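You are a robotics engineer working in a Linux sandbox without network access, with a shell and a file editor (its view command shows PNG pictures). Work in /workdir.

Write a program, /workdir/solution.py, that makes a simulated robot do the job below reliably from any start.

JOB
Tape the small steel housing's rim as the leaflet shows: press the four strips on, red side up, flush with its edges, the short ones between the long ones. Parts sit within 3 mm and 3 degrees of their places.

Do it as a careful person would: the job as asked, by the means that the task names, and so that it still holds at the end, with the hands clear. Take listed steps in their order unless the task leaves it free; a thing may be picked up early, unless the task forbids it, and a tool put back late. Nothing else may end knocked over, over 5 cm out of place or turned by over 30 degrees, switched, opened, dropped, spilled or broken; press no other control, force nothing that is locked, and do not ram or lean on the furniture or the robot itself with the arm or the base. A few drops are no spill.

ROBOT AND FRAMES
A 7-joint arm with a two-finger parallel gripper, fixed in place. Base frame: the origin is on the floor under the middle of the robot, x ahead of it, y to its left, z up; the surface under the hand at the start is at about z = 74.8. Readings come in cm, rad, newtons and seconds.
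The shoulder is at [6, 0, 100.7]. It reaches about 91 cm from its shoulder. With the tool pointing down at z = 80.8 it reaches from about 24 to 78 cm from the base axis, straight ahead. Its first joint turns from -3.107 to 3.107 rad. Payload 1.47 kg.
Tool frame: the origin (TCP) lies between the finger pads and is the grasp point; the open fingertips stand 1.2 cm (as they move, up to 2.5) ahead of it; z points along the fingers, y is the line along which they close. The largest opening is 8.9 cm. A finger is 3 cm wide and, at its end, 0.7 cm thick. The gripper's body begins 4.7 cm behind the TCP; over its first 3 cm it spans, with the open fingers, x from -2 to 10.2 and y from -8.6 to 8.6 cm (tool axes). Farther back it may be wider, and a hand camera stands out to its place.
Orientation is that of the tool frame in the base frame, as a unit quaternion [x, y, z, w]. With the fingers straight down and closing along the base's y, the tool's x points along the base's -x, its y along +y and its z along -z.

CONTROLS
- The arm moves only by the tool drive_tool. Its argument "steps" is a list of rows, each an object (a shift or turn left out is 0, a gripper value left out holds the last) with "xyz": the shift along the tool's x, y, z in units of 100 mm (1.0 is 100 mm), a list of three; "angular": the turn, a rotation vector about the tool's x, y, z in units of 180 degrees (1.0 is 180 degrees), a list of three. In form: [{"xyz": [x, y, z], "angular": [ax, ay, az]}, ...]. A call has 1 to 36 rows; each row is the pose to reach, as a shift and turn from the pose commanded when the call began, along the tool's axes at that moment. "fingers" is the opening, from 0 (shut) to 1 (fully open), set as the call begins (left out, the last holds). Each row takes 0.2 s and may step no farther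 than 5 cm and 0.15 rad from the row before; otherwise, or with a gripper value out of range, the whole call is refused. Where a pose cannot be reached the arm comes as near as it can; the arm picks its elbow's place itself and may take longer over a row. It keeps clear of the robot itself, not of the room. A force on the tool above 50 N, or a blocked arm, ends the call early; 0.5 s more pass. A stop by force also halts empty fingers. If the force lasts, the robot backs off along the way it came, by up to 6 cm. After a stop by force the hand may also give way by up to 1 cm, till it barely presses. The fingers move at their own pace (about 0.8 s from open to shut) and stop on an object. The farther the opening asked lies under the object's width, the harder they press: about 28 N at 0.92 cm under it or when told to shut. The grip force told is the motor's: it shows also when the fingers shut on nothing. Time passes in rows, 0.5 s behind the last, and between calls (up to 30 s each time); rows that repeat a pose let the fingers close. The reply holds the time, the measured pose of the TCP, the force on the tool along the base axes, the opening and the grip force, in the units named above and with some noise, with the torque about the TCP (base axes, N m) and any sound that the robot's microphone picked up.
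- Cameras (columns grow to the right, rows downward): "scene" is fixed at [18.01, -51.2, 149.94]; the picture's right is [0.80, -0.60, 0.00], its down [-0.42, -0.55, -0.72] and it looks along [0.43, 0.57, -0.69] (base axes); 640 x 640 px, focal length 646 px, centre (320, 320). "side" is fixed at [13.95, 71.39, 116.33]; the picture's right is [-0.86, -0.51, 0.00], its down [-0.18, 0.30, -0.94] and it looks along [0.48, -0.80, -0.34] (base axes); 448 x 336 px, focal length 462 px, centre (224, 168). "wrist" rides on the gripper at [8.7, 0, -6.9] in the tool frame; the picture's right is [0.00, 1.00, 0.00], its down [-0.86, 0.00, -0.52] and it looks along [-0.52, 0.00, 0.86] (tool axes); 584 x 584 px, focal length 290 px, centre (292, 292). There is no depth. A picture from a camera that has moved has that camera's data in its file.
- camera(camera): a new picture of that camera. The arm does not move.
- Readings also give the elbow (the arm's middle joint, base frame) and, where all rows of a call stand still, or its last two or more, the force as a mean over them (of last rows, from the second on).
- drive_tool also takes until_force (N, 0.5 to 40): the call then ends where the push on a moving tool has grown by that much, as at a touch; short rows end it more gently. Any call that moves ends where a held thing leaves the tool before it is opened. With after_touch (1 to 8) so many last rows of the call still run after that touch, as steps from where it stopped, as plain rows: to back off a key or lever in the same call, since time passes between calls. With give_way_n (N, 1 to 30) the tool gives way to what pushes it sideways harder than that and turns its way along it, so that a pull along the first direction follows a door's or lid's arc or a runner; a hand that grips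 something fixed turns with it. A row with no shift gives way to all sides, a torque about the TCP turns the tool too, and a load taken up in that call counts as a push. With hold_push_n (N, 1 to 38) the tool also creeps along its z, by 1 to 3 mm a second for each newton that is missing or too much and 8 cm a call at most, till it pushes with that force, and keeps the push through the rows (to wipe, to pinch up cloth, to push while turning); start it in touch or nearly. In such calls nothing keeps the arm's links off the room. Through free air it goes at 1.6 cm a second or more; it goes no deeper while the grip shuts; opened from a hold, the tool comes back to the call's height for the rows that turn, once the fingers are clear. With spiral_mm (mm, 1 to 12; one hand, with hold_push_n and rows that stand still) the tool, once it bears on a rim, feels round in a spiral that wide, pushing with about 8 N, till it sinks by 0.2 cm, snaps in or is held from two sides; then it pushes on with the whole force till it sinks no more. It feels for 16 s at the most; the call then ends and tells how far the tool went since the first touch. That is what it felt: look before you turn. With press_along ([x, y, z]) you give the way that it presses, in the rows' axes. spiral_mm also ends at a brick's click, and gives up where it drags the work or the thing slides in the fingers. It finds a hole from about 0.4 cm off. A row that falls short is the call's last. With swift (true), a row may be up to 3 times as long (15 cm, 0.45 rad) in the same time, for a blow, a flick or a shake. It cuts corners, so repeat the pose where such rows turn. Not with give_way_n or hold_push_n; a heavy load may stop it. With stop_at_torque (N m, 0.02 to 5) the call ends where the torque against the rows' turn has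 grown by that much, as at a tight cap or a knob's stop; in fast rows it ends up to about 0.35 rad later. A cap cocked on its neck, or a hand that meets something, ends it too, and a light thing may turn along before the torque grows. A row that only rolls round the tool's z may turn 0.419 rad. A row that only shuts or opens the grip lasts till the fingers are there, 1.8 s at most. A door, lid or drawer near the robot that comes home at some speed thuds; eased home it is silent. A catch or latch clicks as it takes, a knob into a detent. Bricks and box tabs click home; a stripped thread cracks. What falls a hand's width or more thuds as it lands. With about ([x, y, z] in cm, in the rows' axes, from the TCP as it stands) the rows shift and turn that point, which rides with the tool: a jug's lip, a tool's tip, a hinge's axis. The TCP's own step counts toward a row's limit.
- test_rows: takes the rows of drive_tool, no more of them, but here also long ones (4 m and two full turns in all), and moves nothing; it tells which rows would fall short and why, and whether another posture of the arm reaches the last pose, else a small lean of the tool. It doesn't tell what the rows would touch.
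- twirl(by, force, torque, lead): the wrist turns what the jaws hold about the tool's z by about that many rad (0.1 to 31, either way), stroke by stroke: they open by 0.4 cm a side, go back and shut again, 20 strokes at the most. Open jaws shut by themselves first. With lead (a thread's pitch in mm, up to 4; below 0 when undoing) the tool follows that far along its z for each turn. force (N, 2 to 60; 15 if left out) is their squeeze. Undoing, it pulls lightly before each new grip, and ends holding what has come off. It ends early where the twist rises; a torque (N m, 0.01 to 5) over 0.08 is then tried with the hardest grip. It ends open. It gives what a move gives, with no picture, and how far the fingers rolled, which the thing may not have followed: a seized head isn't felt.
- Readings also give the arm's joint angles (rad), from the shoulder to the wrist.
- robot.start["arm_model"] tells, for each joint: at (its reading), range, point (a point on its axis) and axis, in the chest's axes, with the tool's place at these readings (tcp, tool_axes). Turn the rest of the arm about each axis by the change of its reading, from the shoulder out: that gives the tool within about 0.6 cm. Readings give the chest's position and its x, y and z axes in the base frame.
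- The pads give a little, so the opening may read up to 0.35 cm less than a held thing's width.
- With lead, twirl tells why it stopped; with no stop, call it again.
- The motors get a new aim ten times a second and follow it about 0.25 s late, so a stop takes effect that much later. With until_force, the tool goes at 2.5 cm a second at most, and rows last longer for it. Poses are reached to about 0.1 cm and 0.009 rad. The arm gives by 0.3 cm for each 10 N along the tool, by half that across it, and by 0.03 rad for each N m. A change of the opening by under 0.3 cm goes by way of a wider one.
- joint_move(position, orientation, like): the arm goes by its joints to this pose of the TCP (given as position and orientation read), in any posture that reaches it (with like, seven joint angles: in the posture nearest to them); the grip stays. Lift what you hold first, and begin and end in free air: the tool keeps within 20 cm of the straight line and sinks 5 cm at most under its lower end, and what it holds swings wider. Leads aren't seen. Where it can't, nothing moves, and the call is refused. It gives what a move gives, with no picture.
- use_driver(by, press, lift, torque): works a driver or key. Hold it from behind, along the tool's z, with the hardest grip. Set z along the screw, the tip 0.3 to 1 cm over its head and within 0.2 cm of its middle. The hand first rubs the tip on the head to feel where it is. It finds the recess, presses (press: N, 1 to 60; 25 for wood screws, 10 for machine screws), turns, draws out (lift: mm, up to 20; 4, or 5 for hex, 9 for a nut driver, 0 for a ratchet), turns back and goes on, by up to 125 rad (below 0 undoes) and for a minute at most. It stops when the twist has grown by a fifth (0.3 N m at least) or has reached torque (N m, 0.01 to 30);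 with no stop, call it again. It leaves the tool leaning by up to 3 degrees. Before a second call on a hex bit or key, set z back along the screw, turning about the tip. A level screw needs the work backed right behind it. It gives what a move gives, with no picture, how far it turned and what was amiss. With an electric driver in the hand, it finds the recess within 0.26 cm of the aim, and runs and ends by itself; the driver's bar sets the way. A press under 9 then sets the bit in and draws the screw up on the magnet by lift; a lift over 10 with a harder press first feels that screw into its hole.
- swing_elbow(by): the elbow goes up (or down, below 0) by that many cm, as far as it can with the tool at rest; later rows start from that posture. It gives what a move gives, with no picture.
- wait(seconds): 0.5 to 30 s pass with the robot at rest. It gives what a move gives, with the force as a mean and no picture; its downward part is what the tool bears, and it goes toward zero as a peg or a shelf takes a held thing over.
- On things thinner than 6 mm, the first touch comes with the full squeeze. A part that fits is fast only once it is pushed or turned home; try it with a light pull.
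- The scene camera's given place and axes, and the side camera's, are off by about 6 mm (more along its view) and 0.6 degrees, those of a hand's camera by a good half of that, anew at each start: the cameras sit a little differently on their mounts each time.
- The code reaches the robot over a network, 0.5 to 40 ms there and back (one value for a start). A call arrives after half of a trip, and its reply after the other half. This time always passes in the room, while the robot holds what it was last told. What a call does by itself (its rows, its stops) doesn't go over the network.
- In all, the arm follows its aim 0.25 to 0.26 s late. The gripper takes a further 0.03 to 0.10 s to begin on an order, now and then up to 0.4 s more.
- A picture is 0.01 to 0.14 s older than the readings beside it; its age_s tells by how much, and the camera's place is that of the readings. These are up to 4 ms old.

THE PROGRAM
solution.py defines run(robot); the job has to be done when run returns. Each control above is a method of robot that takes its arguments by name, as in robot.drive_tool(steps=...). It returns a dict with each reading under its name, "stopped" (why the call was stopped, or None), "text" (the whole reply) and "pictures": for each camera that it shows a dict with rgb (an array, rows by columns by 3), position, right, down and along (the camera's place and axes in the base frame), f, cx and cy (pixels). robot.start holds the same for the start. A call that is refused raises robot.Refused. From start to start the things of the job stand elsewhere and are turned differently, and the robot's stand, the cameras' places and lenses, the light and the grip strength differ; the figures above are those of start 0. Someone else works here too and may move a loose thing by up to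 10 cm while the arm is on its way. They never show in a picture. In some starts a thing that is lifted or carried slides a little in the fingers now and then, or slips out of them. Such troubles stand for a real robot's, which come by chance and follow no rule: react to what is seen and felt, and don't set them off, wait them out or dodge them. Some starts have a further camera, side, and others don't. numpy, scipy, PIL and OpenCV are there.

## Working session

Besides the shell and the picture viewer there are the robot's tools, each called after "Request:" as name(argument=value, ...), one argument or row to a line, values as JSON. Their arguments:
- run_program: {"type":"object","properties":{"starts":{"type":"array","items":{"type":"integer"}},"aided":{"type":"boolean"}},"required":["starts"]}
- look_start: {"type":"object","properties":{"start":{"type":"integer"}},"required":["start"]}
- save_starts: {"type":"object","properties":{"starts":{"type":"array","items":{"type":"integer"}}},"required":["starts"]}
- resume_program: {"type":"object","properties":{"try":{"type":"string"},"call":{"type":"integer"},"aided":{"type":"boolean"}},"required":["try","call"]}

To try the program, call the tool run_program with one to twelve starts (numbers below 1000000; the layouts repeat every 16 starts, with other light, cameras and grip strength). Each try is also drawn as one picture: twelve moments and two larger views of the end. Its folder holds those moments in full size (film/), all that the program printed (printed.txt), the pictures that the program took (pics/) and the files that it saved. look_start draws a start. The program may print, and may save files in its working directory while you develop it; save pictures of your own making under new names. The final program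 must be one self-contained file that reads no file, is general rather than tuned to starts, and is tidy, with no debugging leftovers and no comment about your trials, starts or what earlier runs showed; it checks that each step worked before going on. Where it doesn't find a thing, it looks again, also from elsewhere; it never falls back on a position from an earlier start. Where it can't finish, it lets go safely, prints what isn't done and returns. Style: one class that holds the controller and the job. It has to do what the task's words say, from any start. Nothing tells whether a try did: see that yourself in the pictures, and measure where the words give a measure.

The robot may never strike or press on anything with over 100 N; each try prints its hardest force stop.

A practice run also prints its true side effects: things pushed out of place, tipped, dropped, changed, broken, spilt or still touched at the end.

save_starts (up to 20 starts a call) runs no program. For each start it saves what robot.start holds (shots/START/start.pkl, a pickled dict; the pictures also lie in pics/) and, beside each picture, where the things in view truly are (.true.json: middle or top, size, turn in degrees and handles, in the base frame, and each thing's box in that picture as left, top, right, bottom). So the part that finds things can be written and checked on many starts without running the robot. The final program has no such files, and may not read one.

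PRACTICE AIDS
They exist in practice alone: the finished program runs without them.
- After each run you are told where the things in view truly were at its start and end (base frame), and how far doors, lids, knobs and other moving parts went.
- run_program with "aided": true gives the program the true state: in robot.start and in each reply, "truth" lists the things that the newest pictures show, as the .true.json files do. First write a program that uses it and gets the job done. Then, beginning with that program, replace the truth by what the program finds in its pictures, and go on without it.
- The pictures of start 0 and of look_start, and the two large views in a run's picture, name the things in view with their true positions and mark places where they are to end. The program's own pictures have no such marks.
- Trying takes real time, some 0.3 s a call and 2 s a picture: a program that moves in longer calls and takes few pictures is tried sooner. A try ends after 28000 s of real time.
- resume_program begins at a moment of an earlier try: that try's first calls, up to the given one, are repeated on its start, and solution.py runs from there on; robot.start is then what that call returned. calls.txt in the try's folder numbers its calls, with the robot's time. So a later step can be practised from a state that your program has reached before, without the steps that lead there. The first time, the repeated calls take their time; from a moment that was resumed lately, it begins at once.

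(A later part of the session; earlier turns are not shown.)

```bash
cd /workdir; ls dev runs | tail -80; wc -l dev/final.py; sed -n 1,400p dev/final.py
```

```text
025_start4
025_start5
025_start6
025_start7
026_start1
026_start10
026_start14
026_start21
026_start5
026_start7
027_start9
028_start9
029_start9
030_start9
031_start9
032_start9
033_start9
034_start7
035_start9
036_start7
037_start3
038_start3
039_start3
040_start3
041_start3
042_start3
043_start3
044_start3
045_start9
046_start0
046_start2
046_start5
046_start7
047_start0
047_start7
048_start2
049_start11
049_start2
049_start3
049_start4
049_start6
049_start8
050_start1
050_start10
050_start11
050_start12
050_start14
050_start2
050_start3
050_start4
050_start6
050_start7
050_start8
050_start9
051_start7
052_start7
053_start7
054_start7
055_start7
056_start7
057_start7
058_start7
059_start4
060_start4
061_start7
062_start7
063_start10
063_start13
063_start3
063_start6
064_start0
064_start11
064_start12
064_start14
064_start2
064_start4
064_start6
064_start8
065_start4
066_start4
1153 dev/final.py
"""Tape the rim of the small steel housing: the two long foam strips, then the two short ones between them.

The hand camera finds the housing and the strips. Each strip is taken by its edges, laid on the rim, measured, and
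pressed on from end to end once it lies flush. A strip that falls or lies askew is peeled up and laid again.
Lengths are in cm, angles in rad, forces in N. A heading is an angle about the vertical.
"""
from types import SimpleNamespace

import cv2
import numpy as np
from scipy.ndimage import map_coordinates
from scipy.optimize import least_squares
from scipy.spatial.transform import Rotation

UP = np.array([0., 0., 1.])

# The work. The housing's frame is centred on its rim, with x along it and y away from the robot.
TABLE = 74.8                                        # rough height of the work surface
HALF, RIM = np.array([12., 8.]), 2.                 # half the housing's length and width; the width of its rim
DEPTH = 8.2                                         # from the rim down to the bench
LONG, SHORT, WIDE, THICK = 23.8, 11.4, 1.9, .2      # sizes of the strips
LINKS = {LONG: 7, SHORT: 5}                         # straight pieces that describe a bent strip
PLACES = (('near long strip', LONG, (0., -7.), 0.), ('far long strip', LONG, (0., 7.), 0.),
          ('left short strip', SHORT, (-11., 0.), np.pi / 2), ('right short strip', SHORT, (11., 0.), np.pi / 2))
FLUSH, FLAT = .27, .25                              # how far a strip may lie beside and above its place
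ATTEMPTS = 16                                       # for each strip

# The robot. HAND and TIPS are points on the outside of the gripper, in the tool frame.
SHOULDER = np.array([6., 0., 100.7])
TIP, PAD, SPAN = 2.5, 1.5, 8.9                      # fingertips ahead of the TCP; half a finger's width; full opening
HAND = np.array([(x, y, z) for xs, ys, zs in (
    ((-1.6, 0, 1.6), (-3.4, 3.4), (0, -2)), ((-1.8, 1.8), (-5, -3, 3, 5), (-2.5, -4.7)),
    ((-2.5, 0, 2.5), (-6.5, -3, 0, 3, 6.5), (-5.2, -8)), ((-5.5, 0, 5.5), (-6, 0, 6), (-10, -16, -22, -28)),
    ((5, 8, 10.4), (-2.8, 0, 2.8), (-4.7, -9))) for x in xs for y in ys for z in zs], float)
TIPS = np.array([(x, y, TIP) for x in (-PAD, 0, PAD) for y in (-2.3, -1, 1, 2.3)])

# Handling.
OPEN, SHUT, TIGHT = 3., 1.45, 1.2                   # openings to go round a strip, to grip it and to nip its end
DEEP = 1.4                                          # how far up the fingers a strip is gripped
STUB, SLACK = .8, 1.1                               # from a nip to the first bend; the shift that leaves an arch
LEAN, TILT = np.radians([15, 80])                   # of the hand, to nip an end and to turn a strip over
PRESS = 20.


def turn(vector):
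    """The rotation matrix of a rotation vector."""
    return Rotation.from_rotvec(vector).as_matrix()


def upright(heading, pitch=0.):
    """Tool axes with the fingers down and x along the heading, then pitched about the line on which they close."""
    x = np.array([np.cos(heading), np.sin(heading), 0.])
    return np.column_stack([x, np.cross(x, UP), -UP]) @ turn([0., pitch, 0.])


def wrap(angle):
    return (angle + np.pi) % (2 * np.pi) - np.pi


class Taper:
    """The controller and the job. A RuntimeError is trouble worth another attempt; a LookupError is a dead end."""

    def __init__(self, robot):
        self.robot = robot
        self.position = None
        self.note(robot.start)
        wrist = self.view(robot.start['pictures']['wrist'])
        self.lens, self.lens_axes = self.axes.T @ (wrist.eye - self.position), self.axes.T @ wrist.axes
        self.mount = np.zeros(6)                    # shift and turn of the hand camera from its stated place
        self.housing = None                         # x, y, z and heading of the rim
        self.floor = .8 - DEPTH                     # what the strip at hand lies over, from the rim
        self.carrying = False
        self.places = [SimpleNamespace(name=name, length=length, spot=spot, angle=angle, outline=None)
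                       for name, length, spot, angle in PLACES]
        self.taped = []
        self.blocked, self.nipped = [], []          # points where grips were blocked and where ends were nipped
        self.hints = {LONG: [], SHORT: []}          # where to look first
        self.racked = {LONG: [], SHORT: []}         # the strips as they were first seen

    # ---- The job

    def run(self):
        left = list(self.places)
        try:
            self.fingers(OPEN)
            self.find_housing()
            for place in self.places:
                try:
                    self.tape(place)
                    left.remove(place)
                except LookupError as trouble:
                    print(f'{place.name}: {trouble}')
                    self.let_go()
            self.rise(15)
        except (RuntimeError, LookupError) as trouble:
            print(f'stopped: {trouble}')
            self.retire()
        print('not done: ' + ', '.join(place.name for place in left) if left else 'all four strips are on')

    def tape(self, place):
        """Lay a strip on its place, and press it until it lies flat."""
        self.lay(place)
        try:
            for _ in range(3):
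                try:
                    self.press(place)
                    if self.inspect(place)[1] < FLAT:
                        return
                    print(f'{place.name}: it does not lie flat; pressing again')
                except RuntimeError as trouble:
                    print(f'{place.name}: {trouble}; pressing again')
                    self.let_go()
            raise LookupError('it could not be pressed on')
        finally:
            self.taped.append(place)

    def lay(self, place):
        """Fetch a strip from wherever it lies, until one lies flush on the place."""
        hints = self.hints[place.length]
        for _ in range(ATTEMPTS):
            try:
                hold = self.pick(self.find_strip(place.length))
                if hold is None:
                    continue
                self.carry(hold, place)
                hints[-1] = place.centre, place.heading, 12 + .8 * place.length
                if self.inspect(place)[0] < FLUSH:
                    hints.pop()
                    return
                print(f'{place.name}: it is not flush with the rim; laying it again')
            except RuntimeError as trouble:
                print(f'{place.name}: {trouble}; trying again')
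                if self.carrying:
                    back = (self.before - self.position)[:2]
                    spot = self.position[:2] + back * min(1, 6 / (np.linalg.norm(back) + .01))
                    hints.append((np.r_[spot, self.housing[2] - 6], self.heading(self.axes), 34.))
                self.let_go()
        raise LookupError('too many attempts failed')

    def inspect(self, place):
        """How far the strip lies beside its place, and how far it stands up from the rim."""
        views = self.look(place.centre, self.facing(place.heading), 8 + .85 * place.length, (-.2, .2))
        for view in views:
            self.mark_red(view)
        if not self.track_housing(views, place):
            print('the housing is not where it was; looking for it again')
            self.find_housing(self.housing[2])
            return np.inf, np.inf
        strip = self.fit_strip(views, self.straight(place.length, place.centre + THICK * UP, place.heading),
                               (.6, .4, .25, .15))
        if strip.match < .7:
            return np.inf, np.inf
        points, tangents, outward = self.strip_outline(strip)
        place.outline = np.array([points - self.housing[:3], tangents, outward]) @ turn(self.housing[3] * UP)
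        nodes = (self.chain(strip)[0] - place.centre) @ turn(place.heading * UP)
        return np.hypot(abs(nodes[:, 1]).max(), (nodes[0, 0] + nodes[-1, 0]) / 2), nodes[:, 2].max() - THICK

    def press(self, place):
        """Press the strip on with the fingertips, piece by piece from its middle to either end."""
        axes = upright(self.facing(place.heading))
        count = LINKS[place.length]
        runs = (np.arange(count) - (count - 1) / 2) * place.length / count
        spots = [place.centre + run * axes[:, 0] + (TIP + THICK) * UP
                 for run in np.r_[runs[count // 2:], runs[count // 2 - 1::-1]]]
        self.fingers(.5)
        self.approach(spots[0] + 1.5 * UP, axes)
        for spot in spots:
            self.travel(spot + 1.3 * UP, axes)
            self.move(spot + .1 * UP, axes, step=.4)
            for _ in range(4):
                self.command(self.robot.drive_tool, steps=[{}] * 4, hold_push_n=PRESS, give_way_n=2.)
                if self.reply['force'][2] > .8 * PRESS:
                    break
            else:
                raise RuntimeError('the fingers did not come to bear on the strip')
            self.travel(self.position + 1.6 * UP)
        self.fingers(OPEN)

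    def let_go(self):
        """Set down whatever is still held, and open the fingers."""
        if self.carrying and self.holding():
            self.move(np.r_[self.position[:2], self.housing[2] - DEPTH], step=.4, until_force=4.)
        self.release()

    def retire(self):
        """Let go and lift the hand off the work."""
        try:
            self.let_go()
            self.move(self.position + max(0, TABLE + 25 - self.position[2]) * UP, step=1., until_force=10.)
        except RuntimeError as trouble:
            print(f'the hand could not be lifted clear: {trouble}')

    # ---- Picking a strip up

    def pick(self, strip):
        """Take the strip and return how it is held, or only bring it into a better lie and return None."""
        arcs, spine = self.spine(strip)
        self.floor = -DEPTH + (.8 if self.local(spine)[:, 2].min() > .6 - DEPTH else .05)
        if strip.face[2] < .4:
            return self.topple(strip) if strip.face[2] > -.4 else self.turn_over(strip)
        for _ in range(4):
            grip = self.plan_grip(strip)
            if grip is None:
                return self.peel(strip)
            hover = grip.position + (grip.depth + 1.5) * grip.up
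            self.approach(hover, grip.axes, grip.up)
            self.touch(grip.position - grip.spare * grip.up - self.position, step=.15)
            if self.grip_depth(spine, self.position, self.axes) > max(.55, grip.depth - .35):
                break
            self.blocked.append(grip.point)
            self.travel(hover, step=1.)
        else:
            return self.peel(strip)
        if not self.shut(SHUT):
            raise RuntimeError('the fingers did not catch the strip')
        self.carrying = True
        local = (spine - self.position) @ self.axes
        inside = np.flatnonzero((abs(local[:, 0]) < PAD) & (local[:, 2] < TIP) & (local[:, 2] > -1.5))
        sign = np.sign(local[inside[-1], 0] - local[inside[0], 0])
        inside = inside[::int(sign)]
        if not self.among(strip, self.racked[strip.length], .3):
            self.draw(self.position + np.arange(0, .35 * strip.length, .1)[:, None] * UP)
        return SimpleNamespace(points=local[inside] * [1, 0, 1], arcs=sign * arcs[inside], length=strip.length,
                               droop=.55)

    def plan_grip(self, strip):
        """The best grip across the strip's edges where there is room under it, or None."""
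        arcs, spine = self.spine(strip)
        roll = strip.shape[4] * (abs(strip.shape[4]) > .15)
        plane = turn(strip.shape[3] * UP) @ turn([roll, 0, 0])
        bearing = np.arctan2(strip.shape[1], strip.shape[0])
        best = np.inf, None
        for flip in (0., np.pi):
            for pitch in np.radians([0, -10, 10, -20, 20, -30, 30]):
                axes = plane @ upright(flip, pitch)
                if abs(self.heading(axes) - bearing) > 2.5:
                    continue
                for arc, point in zip(arcs[10:-10:5], spine[10:-10:5]):
                    position = point - TIP * axes[:, 2] - (DEEP - PAD * abs(np.sin(pitch))) * plane[:, 2]
                    lift = max(0, -self.clearance(position, axes, TIPS))
                    position = position + lift * plane[:, 2]
                    depth = self.grip_depth(spine, position, axes)
                    cost = (4 * max(0, DEEP - .15 - depth) + 2.5 * abs(arc) / strip.length + abs(pitch)
                            + .03 * self.swing(axes) + self.tries(point, self.blocked, 1.2))
                    if (depth > .55 and cost < best[0] and self.reaches(position + 5 * UP, axes)
                            and self.clearance(position, axes) > .3):
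                        best = cost, SimpleNamespace(position=position, axes=axes, up=plane[:, 2], depth=depth,
                                                     point=point, spare=min(.9, lift))
        return best[1]

    @staticmethod
    def grip_depth(spine, position, axes):
        """How far up the pads the strip reaches."""
        local = (spine - position) @ axes
        depths = np.sort(TIP - local[(abs(local[:, 0]) < PAD) & (local[:, 2] > -1.5), 2])
        return depths[-8] if len(depths) >= 12 else 0.

    @staticmethod
    def tries(point, others, distance):
        return sum(np.linalg.norm(point - other) < distance for other in others)

    def peel(self, strip):
        """Peel a flat strip up by one end. A short one stays in the hand; a long one is left arched for a grip."""
        axes, forward, corner = self.take_end(strip)
        start, nip = (self.position, self.axes), self.corner(self.position, self.axes)
        steps = self.arch_steps(strip.length)
        run, height, _ = steps[0]
        shares = np.linspace(0, 1, int(height / .05))[:, None]
        self.draw(self.position + shares * (height * UP + run * np.sin(np.pi / 2 * shares) * forward))
        if strip.length == SHORT:
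            along, runs = upright(self.heading(axes))[:, 0], np.array([-.3, .3])
            arc = (nip - corner - (SHORT / 2 - SHORT / LINKS[SHORT] + STUB) * forward) @ along
            points = self.corner(np.zeros(3), axes) + THICK * UP + runs[:, None] * along
            return SimpleNamespace(points=points @ axes, arcs=arc + runs, length=SHORT, droop=0.)
        self.follow([self.bent(start, nip + STUB * forward, forward, *(before + (after - before) * k / count))
                     for before, after, count in zip(steps, steps[1:], (6, 3, 6)) for k in range(1, count + 1)])
        self.touch(-.6 * UP)
        return self.release()

    @staticmethod
    def arch_steps(length):
        """Run, height and tilt of the nipped end: peeled up to the middle, then set down short of where it lay."""
        free = (LINKS[length] + 1) // 2 * length / LINKS[length]
        height = .57 * free
        run = free - np.sqrt((free - .37) ** 2 - height ** 2)
        return np.array([(run, height, 0), (run + .1, .9 * height, .65), (.7 * SLACK + .3 * run, .45 * height, .6),
                         (SLACK, .25, 0)])

    @staticmethod
    def bent(pose, joint, forward, run, height, tilt):
        """The pose, tilted about the strip's first bend and shifted."""
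        swing = turn(tilt * np.cross(forward, UP))
        return joint + run * forward + height * UP + swing @ (pose[0] - joint), swing @ pose[1]

    def take_end(self, strip):
        """Nip one end; return the hand's axes, the way to the other end and the point that was aimed at."""
        position, axes, forward = self.plan_nip(strip)
        corner = self.corner(position, axes)
        self.nipped.append(corner)
        if not self.nip(position, axes):
            raise RuntimeError('the fingers did not catch the strip')
        self.carrying = True
        return axes, forward, corner

    def plan_nip(self, strip):
        """The end with the most room; an end that was nipped before counts as worse."""
        nodes, links, _ = self.chain(strip)
        flipped = strip.face[2] < 0
        steps = [(0, 0, 0)] if flipped else self.arch_steps(strip.length)[::1 if strip.length == LONG else 3]
        best = np.inf, None
        for joint, inward in ((nodes[1], links[0]), (nodes[-2], -links[-1])):
            forward = upright(strip.shape[3])[:, 0]
            forward = forward * np.sign(forward @ inward)
            for sign in (-1,) if flipped else (-1, 1):
                heading = np.arctan2(sign * forward[1], sign * forward[0])
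                axes = turn(-(.05 if flipped else LEAN) * np.cross(forward, UP)) @ upright(heading)
                position = joint - STUB * inward - THICK * UP - self.corner(np.zeros(3), axes)
                poses = [self.bent((position, axes), joint, forward, *step) for step in steps]
                room = min(self.clearance(*pose) for pose in poses)
                cost = (2 * abs(inward[2]) + max(0, 1.5 - room) + .1 * self.swing(axes)
                        + 6 * (abs(heading - np.arctan2(joint[1], joint[0])) > 2.5)
                        + 6 * (self.clearance(position, axes, TIPS) < -.5) + 3 * self.tries(joint, self.nipped, 3.))
                if cost < best[0] and room > .2 and all(self.reaches(*pose) for pose in poses):
                    best = cost, (position, axes, forward)
        if best[1] is None:
            raise LookupError('it lies where the fingers cannot get at it')
        return best[1]

    def nip(self, position, axes):
        """Shut the fingertips on a flat strip's edges. On the rim, the opening tells the strip from the steel."""
        self.approach(position + 1.2 * UP, axes)
        self.settle(position + 1.2 * UP, axes, slack=.11)
        level = self.local(self.corner(position, axes))[2]
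        if abs(level) > .5:
            if not self.touch(-2.4 * UP, step=.15):
                self.move(position - .3 * UP, axes)
            return self.shut(TIGHT, give_way_n=1.)
        position = position - level * UP
        for _ in range(6):
            self.move(position, axes, step=.1, until_force=3.)
            caught = self.shut(TIGHT, give_way_n=1.)
            if caught and self.reply['width'] < (WIDE + RIM) / 2:
                return True
            position[2] = self.position[2] + (.08 if caught else -.08)
            self.fingers(OPEN)
        return False

    def draw(self, path):
        """Lift along a path of short steps, slowly enough for the glue to let go."""
        for _ in range(len(path) // 30 + 10):
            ahead = path[abs(path[:, 2] - self.position[2]).argmin():][:37]
            if len(ahead) < 4:
                return
            self.follow([(self.position + point - ahead[0], self.axes) for point in ahead[1:]], until_force=10.)
            if not self.holding():
                raise RuntimeError('the strip slipped out of the fingers')
        raise RuntimeError('the strip does not come off')

    def topple(self, strip):
        """Roll a strip that stands on edge down under the fingertips: red side up, unless its bend is in the way."""
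        axes = upright(self.facing(self.station(strip, strip.length)[1]))
        bulge = (strip.shape[:3] - self.chain(strip)[0][[0, -1]].mean(axis=0)) @ axes[:, 1]
        way = axes[:, 1] * np.sign(bulge if abs(bulge) > .8 else -strip.face @ axes[:, 1])
        top = strip.shape[:3] + (WIDE / 2 + TIP) * UP
        if min(self.clearance(top + run * way - UP, axes) for run in (0, WIDE)) < .3 or not self.reaches(top, axes):
            raise LookupError('it stands on edge where the fingers cannot get at it')
        self.fingers(0.)
        self.approach(top + 1.2 * UP, axes)
        self.touch(-1.9 * UP)
        self.follow([(self.position + WIDE * (np.sin(angle) * way - (1 - np.cos(angle)) * UP), axes)
                     for angle in np.linspace(.1, 1.2, 16)], until_force=12.)
        return self.release()

    def turn_over(self, strip):
        """Hang a strip that lies red side down from one end, and unroll it the other way in front of the housing."""
        forward = self.take_end(strip)[1]
        free = strip.length * (1 - 1 / LINKS[strip.length]) + STUB
        self.draw(self.position + np.arange(0, .85 * free, .07)[:, None] * (UP + .35 * forward))
        heading = self.facing(self.housing[3])
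        axes, way = upright(heading, TILT), -upright(heading)[:, 0]
        middle = self.world([0., -HALF[1] - 12, -DEPTH])
        foot = middle - strip.length / 2 * way - self.corner(np.zeros(3), axes)
        self.rise(free + 1)
        self.travel(np.r_[foot[:2], self.position[2]], upright(heading), step=2.)
        self.travel(foot + (free + 2) * UP, axes, step=1.5)
        self.hints[strip.length][-1] = middle, heading, 12 + .8 * strip.length
        self.follow([(foot + (free - 4.5) * share * way + (free - (free - 5.5) * share ** 2) * UP, axes)
                     for share in np.linspace(0, 1, 24)], until_force=8.)
        return self.release()

    # ---- Laying a strip

    def carry(self, hold, place):
        """Bring the strip over its place and lower it on a curve, so that its hanging ends land where they belong."""
        position, axes, tail = self.plan_lay(hold, place)
        longer = hold.length / 2 + abs(hold.arcs.mean())
        hang = longer * np.interp(longer, (5.7, 10., 17.6), (.15, .6, .95))
        slack = min(2.6 * abs(hold.arcs.mean()), hang ** 2 / longer * .75)
        top = 1.
        if np.linalg.norm((position - self.position)[:2]) < 2.5 and self.swing(axes) < .15:
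```

```bash
cd /workdir; sed -n 400,800p dev/final.py
```

```text
        if np.linalg.norm((position - self.position)[:2]) < 2.5 and self.swing(axes) < .15:
            top = np.clip((self.position[2] - position[2] - .7) / hang, .3, 1)
        else:
            self.rise(hang + 1.5)
            level = self.position[2]
            start = position + slack * tail + (hang + 1.5) * UP
            for point, turned in self.route(start, place):
                pose = axes if turned else self.axes
                self.travel(self.within_reach(np.r_[self.world([*point, 0])[:2], level], pose), pose, step=2.)
            self.travel(self.within_reach(start, axes), axes, step=2.)
        self.follow([(self.within_reach(position + slack * share ** 2 * tail + (.7 + share * hang) * UP, axes), axes)
                     for share in np.linspace(top, 0, 6 + int(1.2 * hang))])
        self.travel(position + .25 * UP, axes)
        self.settle(position + .25 * UP, axes)
        self.release()

    def plan_lay(self, hold, place):
        """The pose at which the held strip covers its place, and the way in which its longer part points."""
        side = -np.sign(hold.arcs.mean()) or 1.
        end = -1 if side > 0 else 0
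        chord = side * (hold.points[-1] - hold.points[0])
        best = np.inf, None
        for heading in wrap(place.heading + np.array([0, np.pi])):
            for pitch in np.radians(np.arange(-40, 41, 5)):
                axes = upright(heading, pitch)
                forward = upright(heading)[:, 0]
                slope = np.arctan2(-(axes @ chord)[2], side * (axes @ chord) @ forward)
                lift = -self.corner(np.zeros(3), axes)[2]
                outlet = axes @ hold.points[end]
                bow = (lift + outlet[2] - THICK) * np.tan(max(slope, 0) / 2)
                position = place.centre + (hold.arcs[end] - outlet @ forward + side * bow) * forward + lift * UP
                cost = (abs(pitch) + 3 * max(0, slope - hold.droop, -slope - .05 * (hold.droop > 0))
                        + .2 * self.swing(axes) + 9 * (abs(heading - np.arctan2(position[1], position[0])) > 2.5))
                if cost < best[0] and self.reaches(position + 6 * UP, axes) and self.clearance(position, axes) > .5:
                    best = cost, (position, axes, side * forward)
        if best[1] is None:
            raise LookupError('its place is out of reach')
        return best[1]

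    def route(self, goal, place):
        """Waypoints that keep the strip off the housing's opening, each with whether the hand has turned by then."""
        here, there = self.local(self.position)[:2], self.local(goal)[:2]
        lane = -HALF[1] - 8
        detour = [((here[0], lane), False), ((there[0], lane), True)]
        if (abs(here) < HALF + 2).all():
            return []
        if place.length == LONG:
            line = here + np.linspace(0, .9, 30)[:, None] * (there - here)
            return detour if there[1] < 0 and (abs(line) < HALF - RIM + [0, .5]).all(axis=1).any() else []
        if here[1] > -HALF[1] and here[0] * np.sign(there[0]) > HALF[0]:
            return [((here[0], there[1]), False), (there, False)]
        if here[1] > HALF[1] and abs(here[0]) < HALF[0] + 2:
            return [((there[0], here[1]), True)]
        return detour

    # ---- Finding the housing

    def find_housing(self, height=None):
        """Spot the housing, feel its height, and fit it and the camera's mounting to pictures from all round."""
        for view in self.housing_views():
            self.mount = np.zeros(6)
            spotted = self.spot_housing(view)
            if spotted is None:
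                continue
            self.housing = spotted
            self.housing[3] -= np.pi * (self.local(SHOULDER)[1] > 0)
            across = self.facing(self.housing[3] + np.pi / 2, 0.)
            self.home(self.within_reach(np.r_[self.housing[:2], TABLE + 32], upright(across)), across)
            views = self.look(self.housing[:3], across, 26., [0.])
            closer = self.spot_housing(views[0])
            if closer is None:
                continue
            closer[3] -= np.pi * round((closer[3] - self.housing[3]) / np.pi)
            self.housing, match = self.fit_housing(views, closer, (1., .6, .3))
            if match < .6:
                continue
            centre, aside = self.housing[:3], 5 * upright(across)[:, 1]
            views += self.look(centre, across - np.pi / 2, 31., (-.3, .25))
            views += self.look(centre + aside, across - np.pi / 2, 17., [-.1])
            views += self.look(centre, across, 26., (-.35, .35))
            level = self.feel_rim(across) if height is None else height
            views += self.look(centre - aside, across + np.pi / 2, 17., [-.1])
            views += self.look(centre, across + np.pi / 2, 31., (-.3, .25))
            self.housing, match = self.fit_housing(views, self.housing, (.9, .5, .25, .12, .1), level)
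            if match > (.75 if height is None else .5) and level is not None:
                return self.mark_out()
        raise RuntimeError('the housing was not found')

    def housing_views(self):
        """The pictures of the start, then new ones from several places over the bench."""
        if self.housing is None:
            yield from (self.view(self.robot.start['pictures'][name]) for name in ('scene', 'wrist'))
        for position in ((52., 0.), (48., -22.), (48., 22.), (36., 0.)):
            self.home(np.r_[position, TABLE + 35], 0.)
            yield self.view(self.robot.camera(camera='scene')['pictures']['scene'])
            yield self.snap()

    def spot_housing(self, view):
        """Search one picture for a level frame of the rim's size; return its rough pose, or None."""
        cell, size, pad, level = .33, 300, 55, TABLE + 8
        image = cv2.GaussianBlur(cv2.cvtColor(view.rgb, cv2.COLOR_RGB2LAB).astype(np.float32), (0, 0), 1.2)
        scales = np.exp(np.arange(-.3, .3, .025))
        scales = scales[abs((view.eye[2] - level) * (1 - 1 / scales)) < 6]
        best = 0, None
        for heading in np.radians(np.arange(0, 180, 4)):
            grid, plan = self.plan_view(view, image, np.array([55., 0., level]), heading, cell, size)
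            lines = []
            for half, flat in zip(HALF, (plan, plan.transpose(1, 0, 2))):
                edge = np.linalg.norm(cv2.blur(np.nan_to_num(flat[2:] - flat[:-2]), (7, 1)), axis=2)
                edge = cv2.blur(edge / (edge + 8), (int(1.8 * (half - RIM) / cell) | 1, 1))
                lines.append(np.pad(edge, ((pad + 1, pad + 1), (0, 0))))
            for scale in scales:
                sides = []
                for axis in (0, 1):
                    for sign in (-1, 1):
                        outer, inner, between = (
                            lines[axis][pad + sign * round((HALF[1 - axis] - inset) * scale / cell):][:size]
                            for inset in (0, RIM, RIM / 2))
                        side = np.sqrt(abs(outer * inner)) - between
                        sides.append(side.T if axis else side)
                score = np.mean(sides, axis=0) + np.min(sides, axis=0)
                if score.max() > best[0]:
                    row, column = np.unravel_index(score.argmax(), score.shape)
                    best = score.max(), np.r_[view.eye + (grid @ [column, row, 1] - view.eye) / scale, heading]
        return best[1] if best[0] > .7 else None

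    def feel_rim(self, heading):
        """The height at which the fingertips meet the rim, or None."""
        self.fingers(.5)
        self.travel(self.world([0, RIM / 2 - HALF[1], TIP + 5]), upright(heading))
        self.travel(self.position - 3 * UP)
        touched = self.touch(-4 * UP, step=.15)
        height = self.position[2] - TIP
        self.travel(self.position + 4 * UP)
        self.fingers(OPEN)
        return height if touched else None

    def fit_housing(self, views, housing, reaches, height=None):
        """Refine the housing's pose and the camera's mounting; return the pose and how well the edges agree."""
        rim = self.rim_outline()
        for reach in reaches:
            edges = [self.trace(view, view.colour, self.placed(rim, housing), reach) for view in views]

            def misfit(values):
                points = self.placed(rim, values[:4])[0]
                return np.r_[self.errors(views, edges, points, reach, values[10], values[4:10]),
                             values[4:] / [.3, .3, .6, .005, .005, .005, .3],
                             0 if height is None else 500 * (values[2] - height)]

            values = least_squares(misfit, np.r_[housing, self.mount, 0], x_scale='jac', max_nfev=20).x
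            housing, self.mount = values[:4], values[4:10]
        return housing, self.agreement([self.trace(view, view.colour, self.placed(rim, housing), .1) for view in views])

    def track_housing(self, views, place):
        """Follow the housing's play in its fixture by the bare rim and the strips on it; False if it is lost."""
        rim = self.rim_outline()
        for other in self.taped + [place]:
            apart = abs((self.world(rim[0]) - other.centre) @ turn(other.heading * UP))[:, :2]
            rim = rim[:, (apart > [other.length / 2 + .6, 1.8]).any(axis=1)]
        marks = [(other.outline, [view.redness for view in views]) for other in self.taped]
        marks += [(rim, [view.colour for view in views])] * (rim.shape[1] > 0)
        for reach in (.5, .25, .12):
            edges = [[self.trace(view, image, self.placed(outline, self.housing), reach)
                      for view, image in zip(views, images)] for outline, images in marks]

            def misfit(change):
                errors = [self.errors(views, traced, self.placed(outline, self.housing + change)[0], reach, 0)
                          for traced, (outline, _) in zip(edges, marks)]
                return np.concatenate(errors + [change / [.2, .2, 1e-4, .02]])

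            self.housing = self.housing + least_squares(misfit, np.zeros(4), x_scale='jac', max_nfev=12).x
        self.mark_out()
        return self.agreement(sum(edges, [])) > .45

    def mark_out(self):
        for place in self.places:
            place.centre, place.heading = self.world([*place.spot, 0]), self.housing[3] + place.angle

    @staticmethod
    def rim_outline():
        """Points on the rim's outer and inner edges, with their tangents and outward directions."""
        rows = []
        for half, side in ((HALF, 1), (HALF - RIM, -1)):
            for axis in (0, 1):
                tangent, outward = np.eye(3)[axis], np.eye(3)[1 - axis]
                rows += [(run * tangent + sign * half[1 - axis] * outward, tangent, side * sign * outward)
                         for sign in (-1, 1) for run in np.linspace(.6 - half[axis], half[axis] - .6, 24)]
        return np.array(rows).transpose(1, 0, 2)

    @staticmethod
    def placed(outline, housing):
        points, tangents, outward = outline @ turn(housing[3] * UP).T
        return points + housing[:3], tangents, outward

    def local(self, points):
        return (points - self.housing[:3]) @ turn(self.housing[3] * UP)

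    def world(self, points):
        return self.housing[:3] + np.asarray(points, float) @ turn(self.housing[3] * UP).T

    def ground(self, points):
        """The height of what stands under the points: bench, fixture, housing, or the leaflet behind it."""
        local = self.local(points)
        beyond = (abs(local[..., :2]) - HALF).max(axis=-1)
        height = np.select([beyond < -RIM - .3, beyond < .3, beyond < 2.8], [1.4 - DEPTH, .2, 1.2 - DEPTH], self.floor)
        leaflet = np.where(abs(local[..., 0]) < 34, 1.4 * (local[..., 1] - HALF[1] - 4.5), 0) - DEPTH
        return self.housing[2] + np.maximum(height, leaflet)

    def hidden(self, view, points):
        """Which of the points the housing hides from the camera."""
        eye, points = self.local(self.camera(view)[0]), self.local(points)
        way = (eye - points) * (np.maximum(-points[:, 2], 0) / (eye[2] - points[:, 2]))[:, None]
        over = [(abs(points + share * way)[:, :2] < HALF + .1).all(axis=1) for share in np.linspace(0, 1, 8)]
        through = (abs(points + way)[:, :2] < HALF - RIM - .1).all(axis=1)
        return (points[:, 2] < -.4) & np.any(over, axis=0) & ~(over[0] & through)

    # ---- Finding strips. A strip's shape is its middle, heading and roll, followed by the slope of each link.

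    def find_strip(self, length):
        """Look from one station after another, and closer at anything doubtful, for a loose strip of this length."""
        doubted, fallback = [], None
        for spot, heading, height in self.stations(length):
            for _ in range(3):
                views = self.look(spot, self.facing(heading), height)
                strips = [strip for strip in self.find_red(views, spot)
                          if (strip.length == length if strip.sure else not self.among(strip, doubted, 1.))]
                strips = strips or self.find_fallen(views, spot, length)
                if not strips:
                    break
                strips.sort(key=lambda strip: (self.among(strip, self.racked[length], 1.5), not strip.sure,
                                               np.hypot(*strip.shape[:2])))
                strip = strips[0]
                if strip.sure:
                    return self.remember(strip, strips)
                doubted.append(strip)
                if strip.length == length and strip.share > .6 and any(strip.ends):
                    fallback = strip
                spot, heading, height = self.station(strip, length)
            if fallback is not None:
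                return self.remember(fallback, [fallback])
        raise LookupError('it is nowhere to be seen')

    def stations(self, length):
        """Spot, heading and height to look from: where such strips were seen or lost, then all round the housing."""
        while self.hints[length]:
            yield self.hints[length].pop()
        side = -1 if length == LONG else 1
        spots = [self.world([side * x, y, -4])
                 for x, y in ((27, 2), (-27, 2), (0, -18), (0, 0), (25, -20), (-25, -20))]
        for heading, height in ((self.housing[3], 33.), (self.housing[3] + np.pi / 2, 27.)):
            yield from ((spot, heading, height) for spot in spots)

    def station(self, strip, length):
        nodes = self.chain(strip)[0]
        chord = nodes[-1] - nodes[0]
        return nodes.mean(axis=0), np.arctan2(chord[1], chord[0]), 12 + .8 * length

    def remember(self, strip, strips):
        """Note where to look for this strip, and for the others that were seen with it."""
        strips = [other for other in strips if other.length == strip.length]
        if not self.racked[strip.length]:
            self.racked[strip.length] = strips
            self.hints[strip.length] += [self.station(other, strip.length) for other in strips
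                                         if not self.among(other, [strip], 1.5)]
        self.hints[strip.length].append(self.station(strip, strip.length))
        return strip

    @staticmethod
    def among(strip, others, distance):
        return any(np.linalg.norm(other.shape[:3] - strip.shape[:3]) < distance for other in others)

    def find_red(self, views, spot):
        """The strips round the spot that show their red side."""
        for view in views:
            self.mark_red(view)
        points, weights = self.red_points(views, spot)
        strips = []
        for _ in range(6):
            if len(points) < 30:
                break
            run = self.densest_run(points, weights)
            if run.sum() > 20:
                guesses = self.guesses(views, points[run], weights[run])
                strips += self.best_of([self.fit_strip(views, guess) for guess in guesses])
            points, weights = points[~run], weights[~run]
        return strips

    def mark_red(self, view):
        """Add each pixel's redness and its depth inside a red patch; -1 marks glare, fingers and finished strips."""
        red, green, blue = view.colour.transpose(2, 0, 1)
        mask = red - np.maximum(green, blue) > .3 * (red + 20)
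        glare = ~mask & (red > green - 12) & (red > (np.percentile(red[mask], 60) if mask.any() else 255))
        blind = cv2.morphologyEx(glare.astype(np.uint8), cv2.MORPH_OPEN, np.ones((5, 5)))
        blind[int(self.finger_row(view)):] = 1
        for place in self.taped:
            box = np.array([(-1, -1, 1), (1, -1, 1), (1, 1, 1), (-1, 1, 1)]) * [place.length / 2 + .3, 1.25, THICK]
            corners = self.project(view, place.centre + box @ turn(place.heading * UP).T)
            cv2.fillConvexPoly(blind, np.round(corners).astype(np.int32), 1)
        mask = cv2.morphologyEx((mask | (blind > 0)).astype(np.uint8), cv2.MORPH_CLOSE, np.ones((5, 5)))
        view.redness = red - green
        view.core = np.where(blind, -1, cv2.distanceTransform(mask, cv2.DIST_L2, 3))

    def core_at(self, view, points):
        return map_coordinates(view.core, self.project(view, points)[:, ::-1].T, order=0, cval=-1.)

    def red_depth(self, views, points):
        """How far inside a red patch each point lies in each view; NaN where that view cannot tell."""
        depths = []
        for view in views:
            eye, axes = self.camera(view)
            depth = self.core_at(view, points) * abs((points - eye) @ axes[:, 2]) / view.focal
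            depths.append(np.where((depth < 0) | self.hidden(view, points), np.nan, depth))
        return np.array(depths)

    def red_points(self, views, spot):
        """Points in the room that are red from every side, weighted by how central they are."""
        levels = self.housing[2] + np.arange(-DEPTH - 1.5, 4.5, .3)
        grid = np.arange(-24, 24.1, .4)
        points = np.stack(np.meshgrid(grid + spot[0], grid + spot[1], levels), axis=-1).reshape(-1, 3)
        points = points[(self.local(points)[:, 1] < HALF[1] + 6) | (np.hypot(*points.T[:2]) < 74)]
        points = points[sum(self.core_at(view, points) > 1 for view in views) >= 2]
        depths = self.red_depth(views, points)
        depth = np.nan_to_num(depths, nan=9).min(axis=0)
        keep = (depth > .35) & (np.isfinite(depths).sum(axis=0) >= 2)
        return points[keep], np.minimum(depth[keep], 1) ** 3

    @staticmethod
    def densest_run(points, weights):
        """Which points make up the densest unbroken band, seen from above."""
        best = 0, None
        for heading in np.radians(np.arange(0, 180, 3)):
            plan = points @ turn(heading * UP)
            cells = ((plan - plan.min(axis=0))[:, :2] / [1, .4]).astype(int)
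            density = np.zeros(cells.max(axis=0) + 1)
            np.add.at(density, tuple(cells.T), weights)
            density = cv2.blur(np.sqrt(density), (3, 13), borderType=cv2.BORDER_CONSTANT)
            if density.max() > best[0]:
                best = density.max(), cells - np.unravel_index(density.argmax(), density.shape)
        cells = best[1]
        band = abs(cells[:, 1]) <= 3
        filled = np.unique(cells[band, 0])
        runs = np.split(filled, np.flatnonzero(np.diff(filled) > 4) + 1)
        return band & np.isin(cells[:, 0], min(runs, key=lambda run: abs(run).min()))

    def guesses(self, views, points, weights):
        """Rough strips of either length along a band of red points."""
        flat = np.r_[np.linalg.eigh(np.cov(points[:, :2].T, aweights=weights))[1][:, -1], 0]
        axis = np.linalg.eigh(np.cov(points.T, aweights=weights ** 2))[1][:, -1]
        bins = np.floor(points @ axis * np.sign(axis @ flat) / 1.5)
        slices = [bins == k for k in np.unique(bins)]
        slices = [part for part in slices if weights[part].sum() > .25 * weights.sum() / len(slices)]
        if len(slices) < 3:
            return []
        spine = np.array([np.average(points[part], axis=0, weights=weights[part] ** 2) for part in slices])
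        spine[1:-1] = (spine[:-2] + 2 * spine[1:-1] + spine[2:]) / 4
        outs = spine[[0, -1]] - spine[[2, -3]]
        outs *= 20 / np.linalg.norm(outs, axis=1, keepdims=True)
        spine = np.vstack([spine[0] + outs[0], spine, spine[-1] + outs[1]])
        arc = np.r_[0, np.cumsum(np.linalg.norm(np.diff(spine, axis=0), axis=1))]
        spine = np.column_stack([np.interp(np.arange(0, arc[-1], .1), arc, spine[:, k]) for k in range(3)])
        votes = np.nansum(np.sign(self.red_depth(views, spine) - .02), axis=0) / len(views)
        votes -= .02 * (spine[:, 2] < self.housing[2] - DEPTH - 1)
        windows = [(np.convolve(votes, np.ones(round(length * 10)), 'valid'), length) for length in (LONG, SHORT)]
        strips = []
        for sums, length in windows:
            if sums.max() > .6 * max(sums.max() for sums, _ in windows):
                nodes = spine[(sums.argmax() + np.linspace(0, length * 10 - 1, LINKS[length] + 1)).astype(int)]
                links = np.diff(nodes, axis=0)
                strips.append(SimpleNamespace(length=length, shape=np.r_[
                    nodes[len(links) // 2:][:2].mean(axis=0), np.arctan2(flat[1], flat[0]), 0,
                    np.arctan2(links[:, 2], links @ flat)]))
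        return strips

    def find_fallen(self, views, spot, length):
        """The strips round the spot that stand on edge or lie red side down on the bench."""
        strips = []
        for bar in self.bars(views, spot, length):
            fits = [self.fit_strip(views, guess, contrast=5.)
                    for guess in (self.straight(length, bar.shape[:3], bar.shape[3]), bar)]
            strips += self.best_of([fit for fit in fits if fit.face[2] < .4
                                    and self.local(self.chain(fit)[0])[:, 2].max() < 2.5 - DEPTH])
        return strips

    def bars(self, views, spot, length):
        """Straight or bowed lines of this length that stand out from the bench, as rough strips on edge."""
        cell, centre = .25, np.r_[spot[:2], self.housing[2] - DEPTH + .6]
        across, along = cell * np.mgrid[-20:21, -60:61]
        weights = np.select([abs(along) < length / 2, abs(along) < length / 2 + 3], [1., -1.]) * cell / length / 3
        links = (np.arange(LINKS[length]) + .5) / LINKS[length] - .5
        peaks, bars = [], []
        for heading in np.radians(np.arange(0, 180, 3)):
            ridge = 0
            for view in views:
                redness = view.redness[:int(self.finger_row(view))]
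                grid, plan = self.plan_view(view, redness, centre, heading, cell, 220)
                crest = cv2.dilate(plan, np.ones((3, 1))) - np.maximum(np.roll(plan, 6, 0), np.roll(plan, -6, 0))
                ridge += np.clip(np.nan_to_num(crest) / 15, 0, 1) / len(views)
            for bend in np.linspace(-.9, .9, 7):
                score = cv2.filter2D(ridge, -1, weights * (abs(across - bend * along ** 2 / length / 2) < 1.5 * cell))
                for _ in range(3):
                    row, column = np.unravel_index(score.argmax(), score.shape)
```

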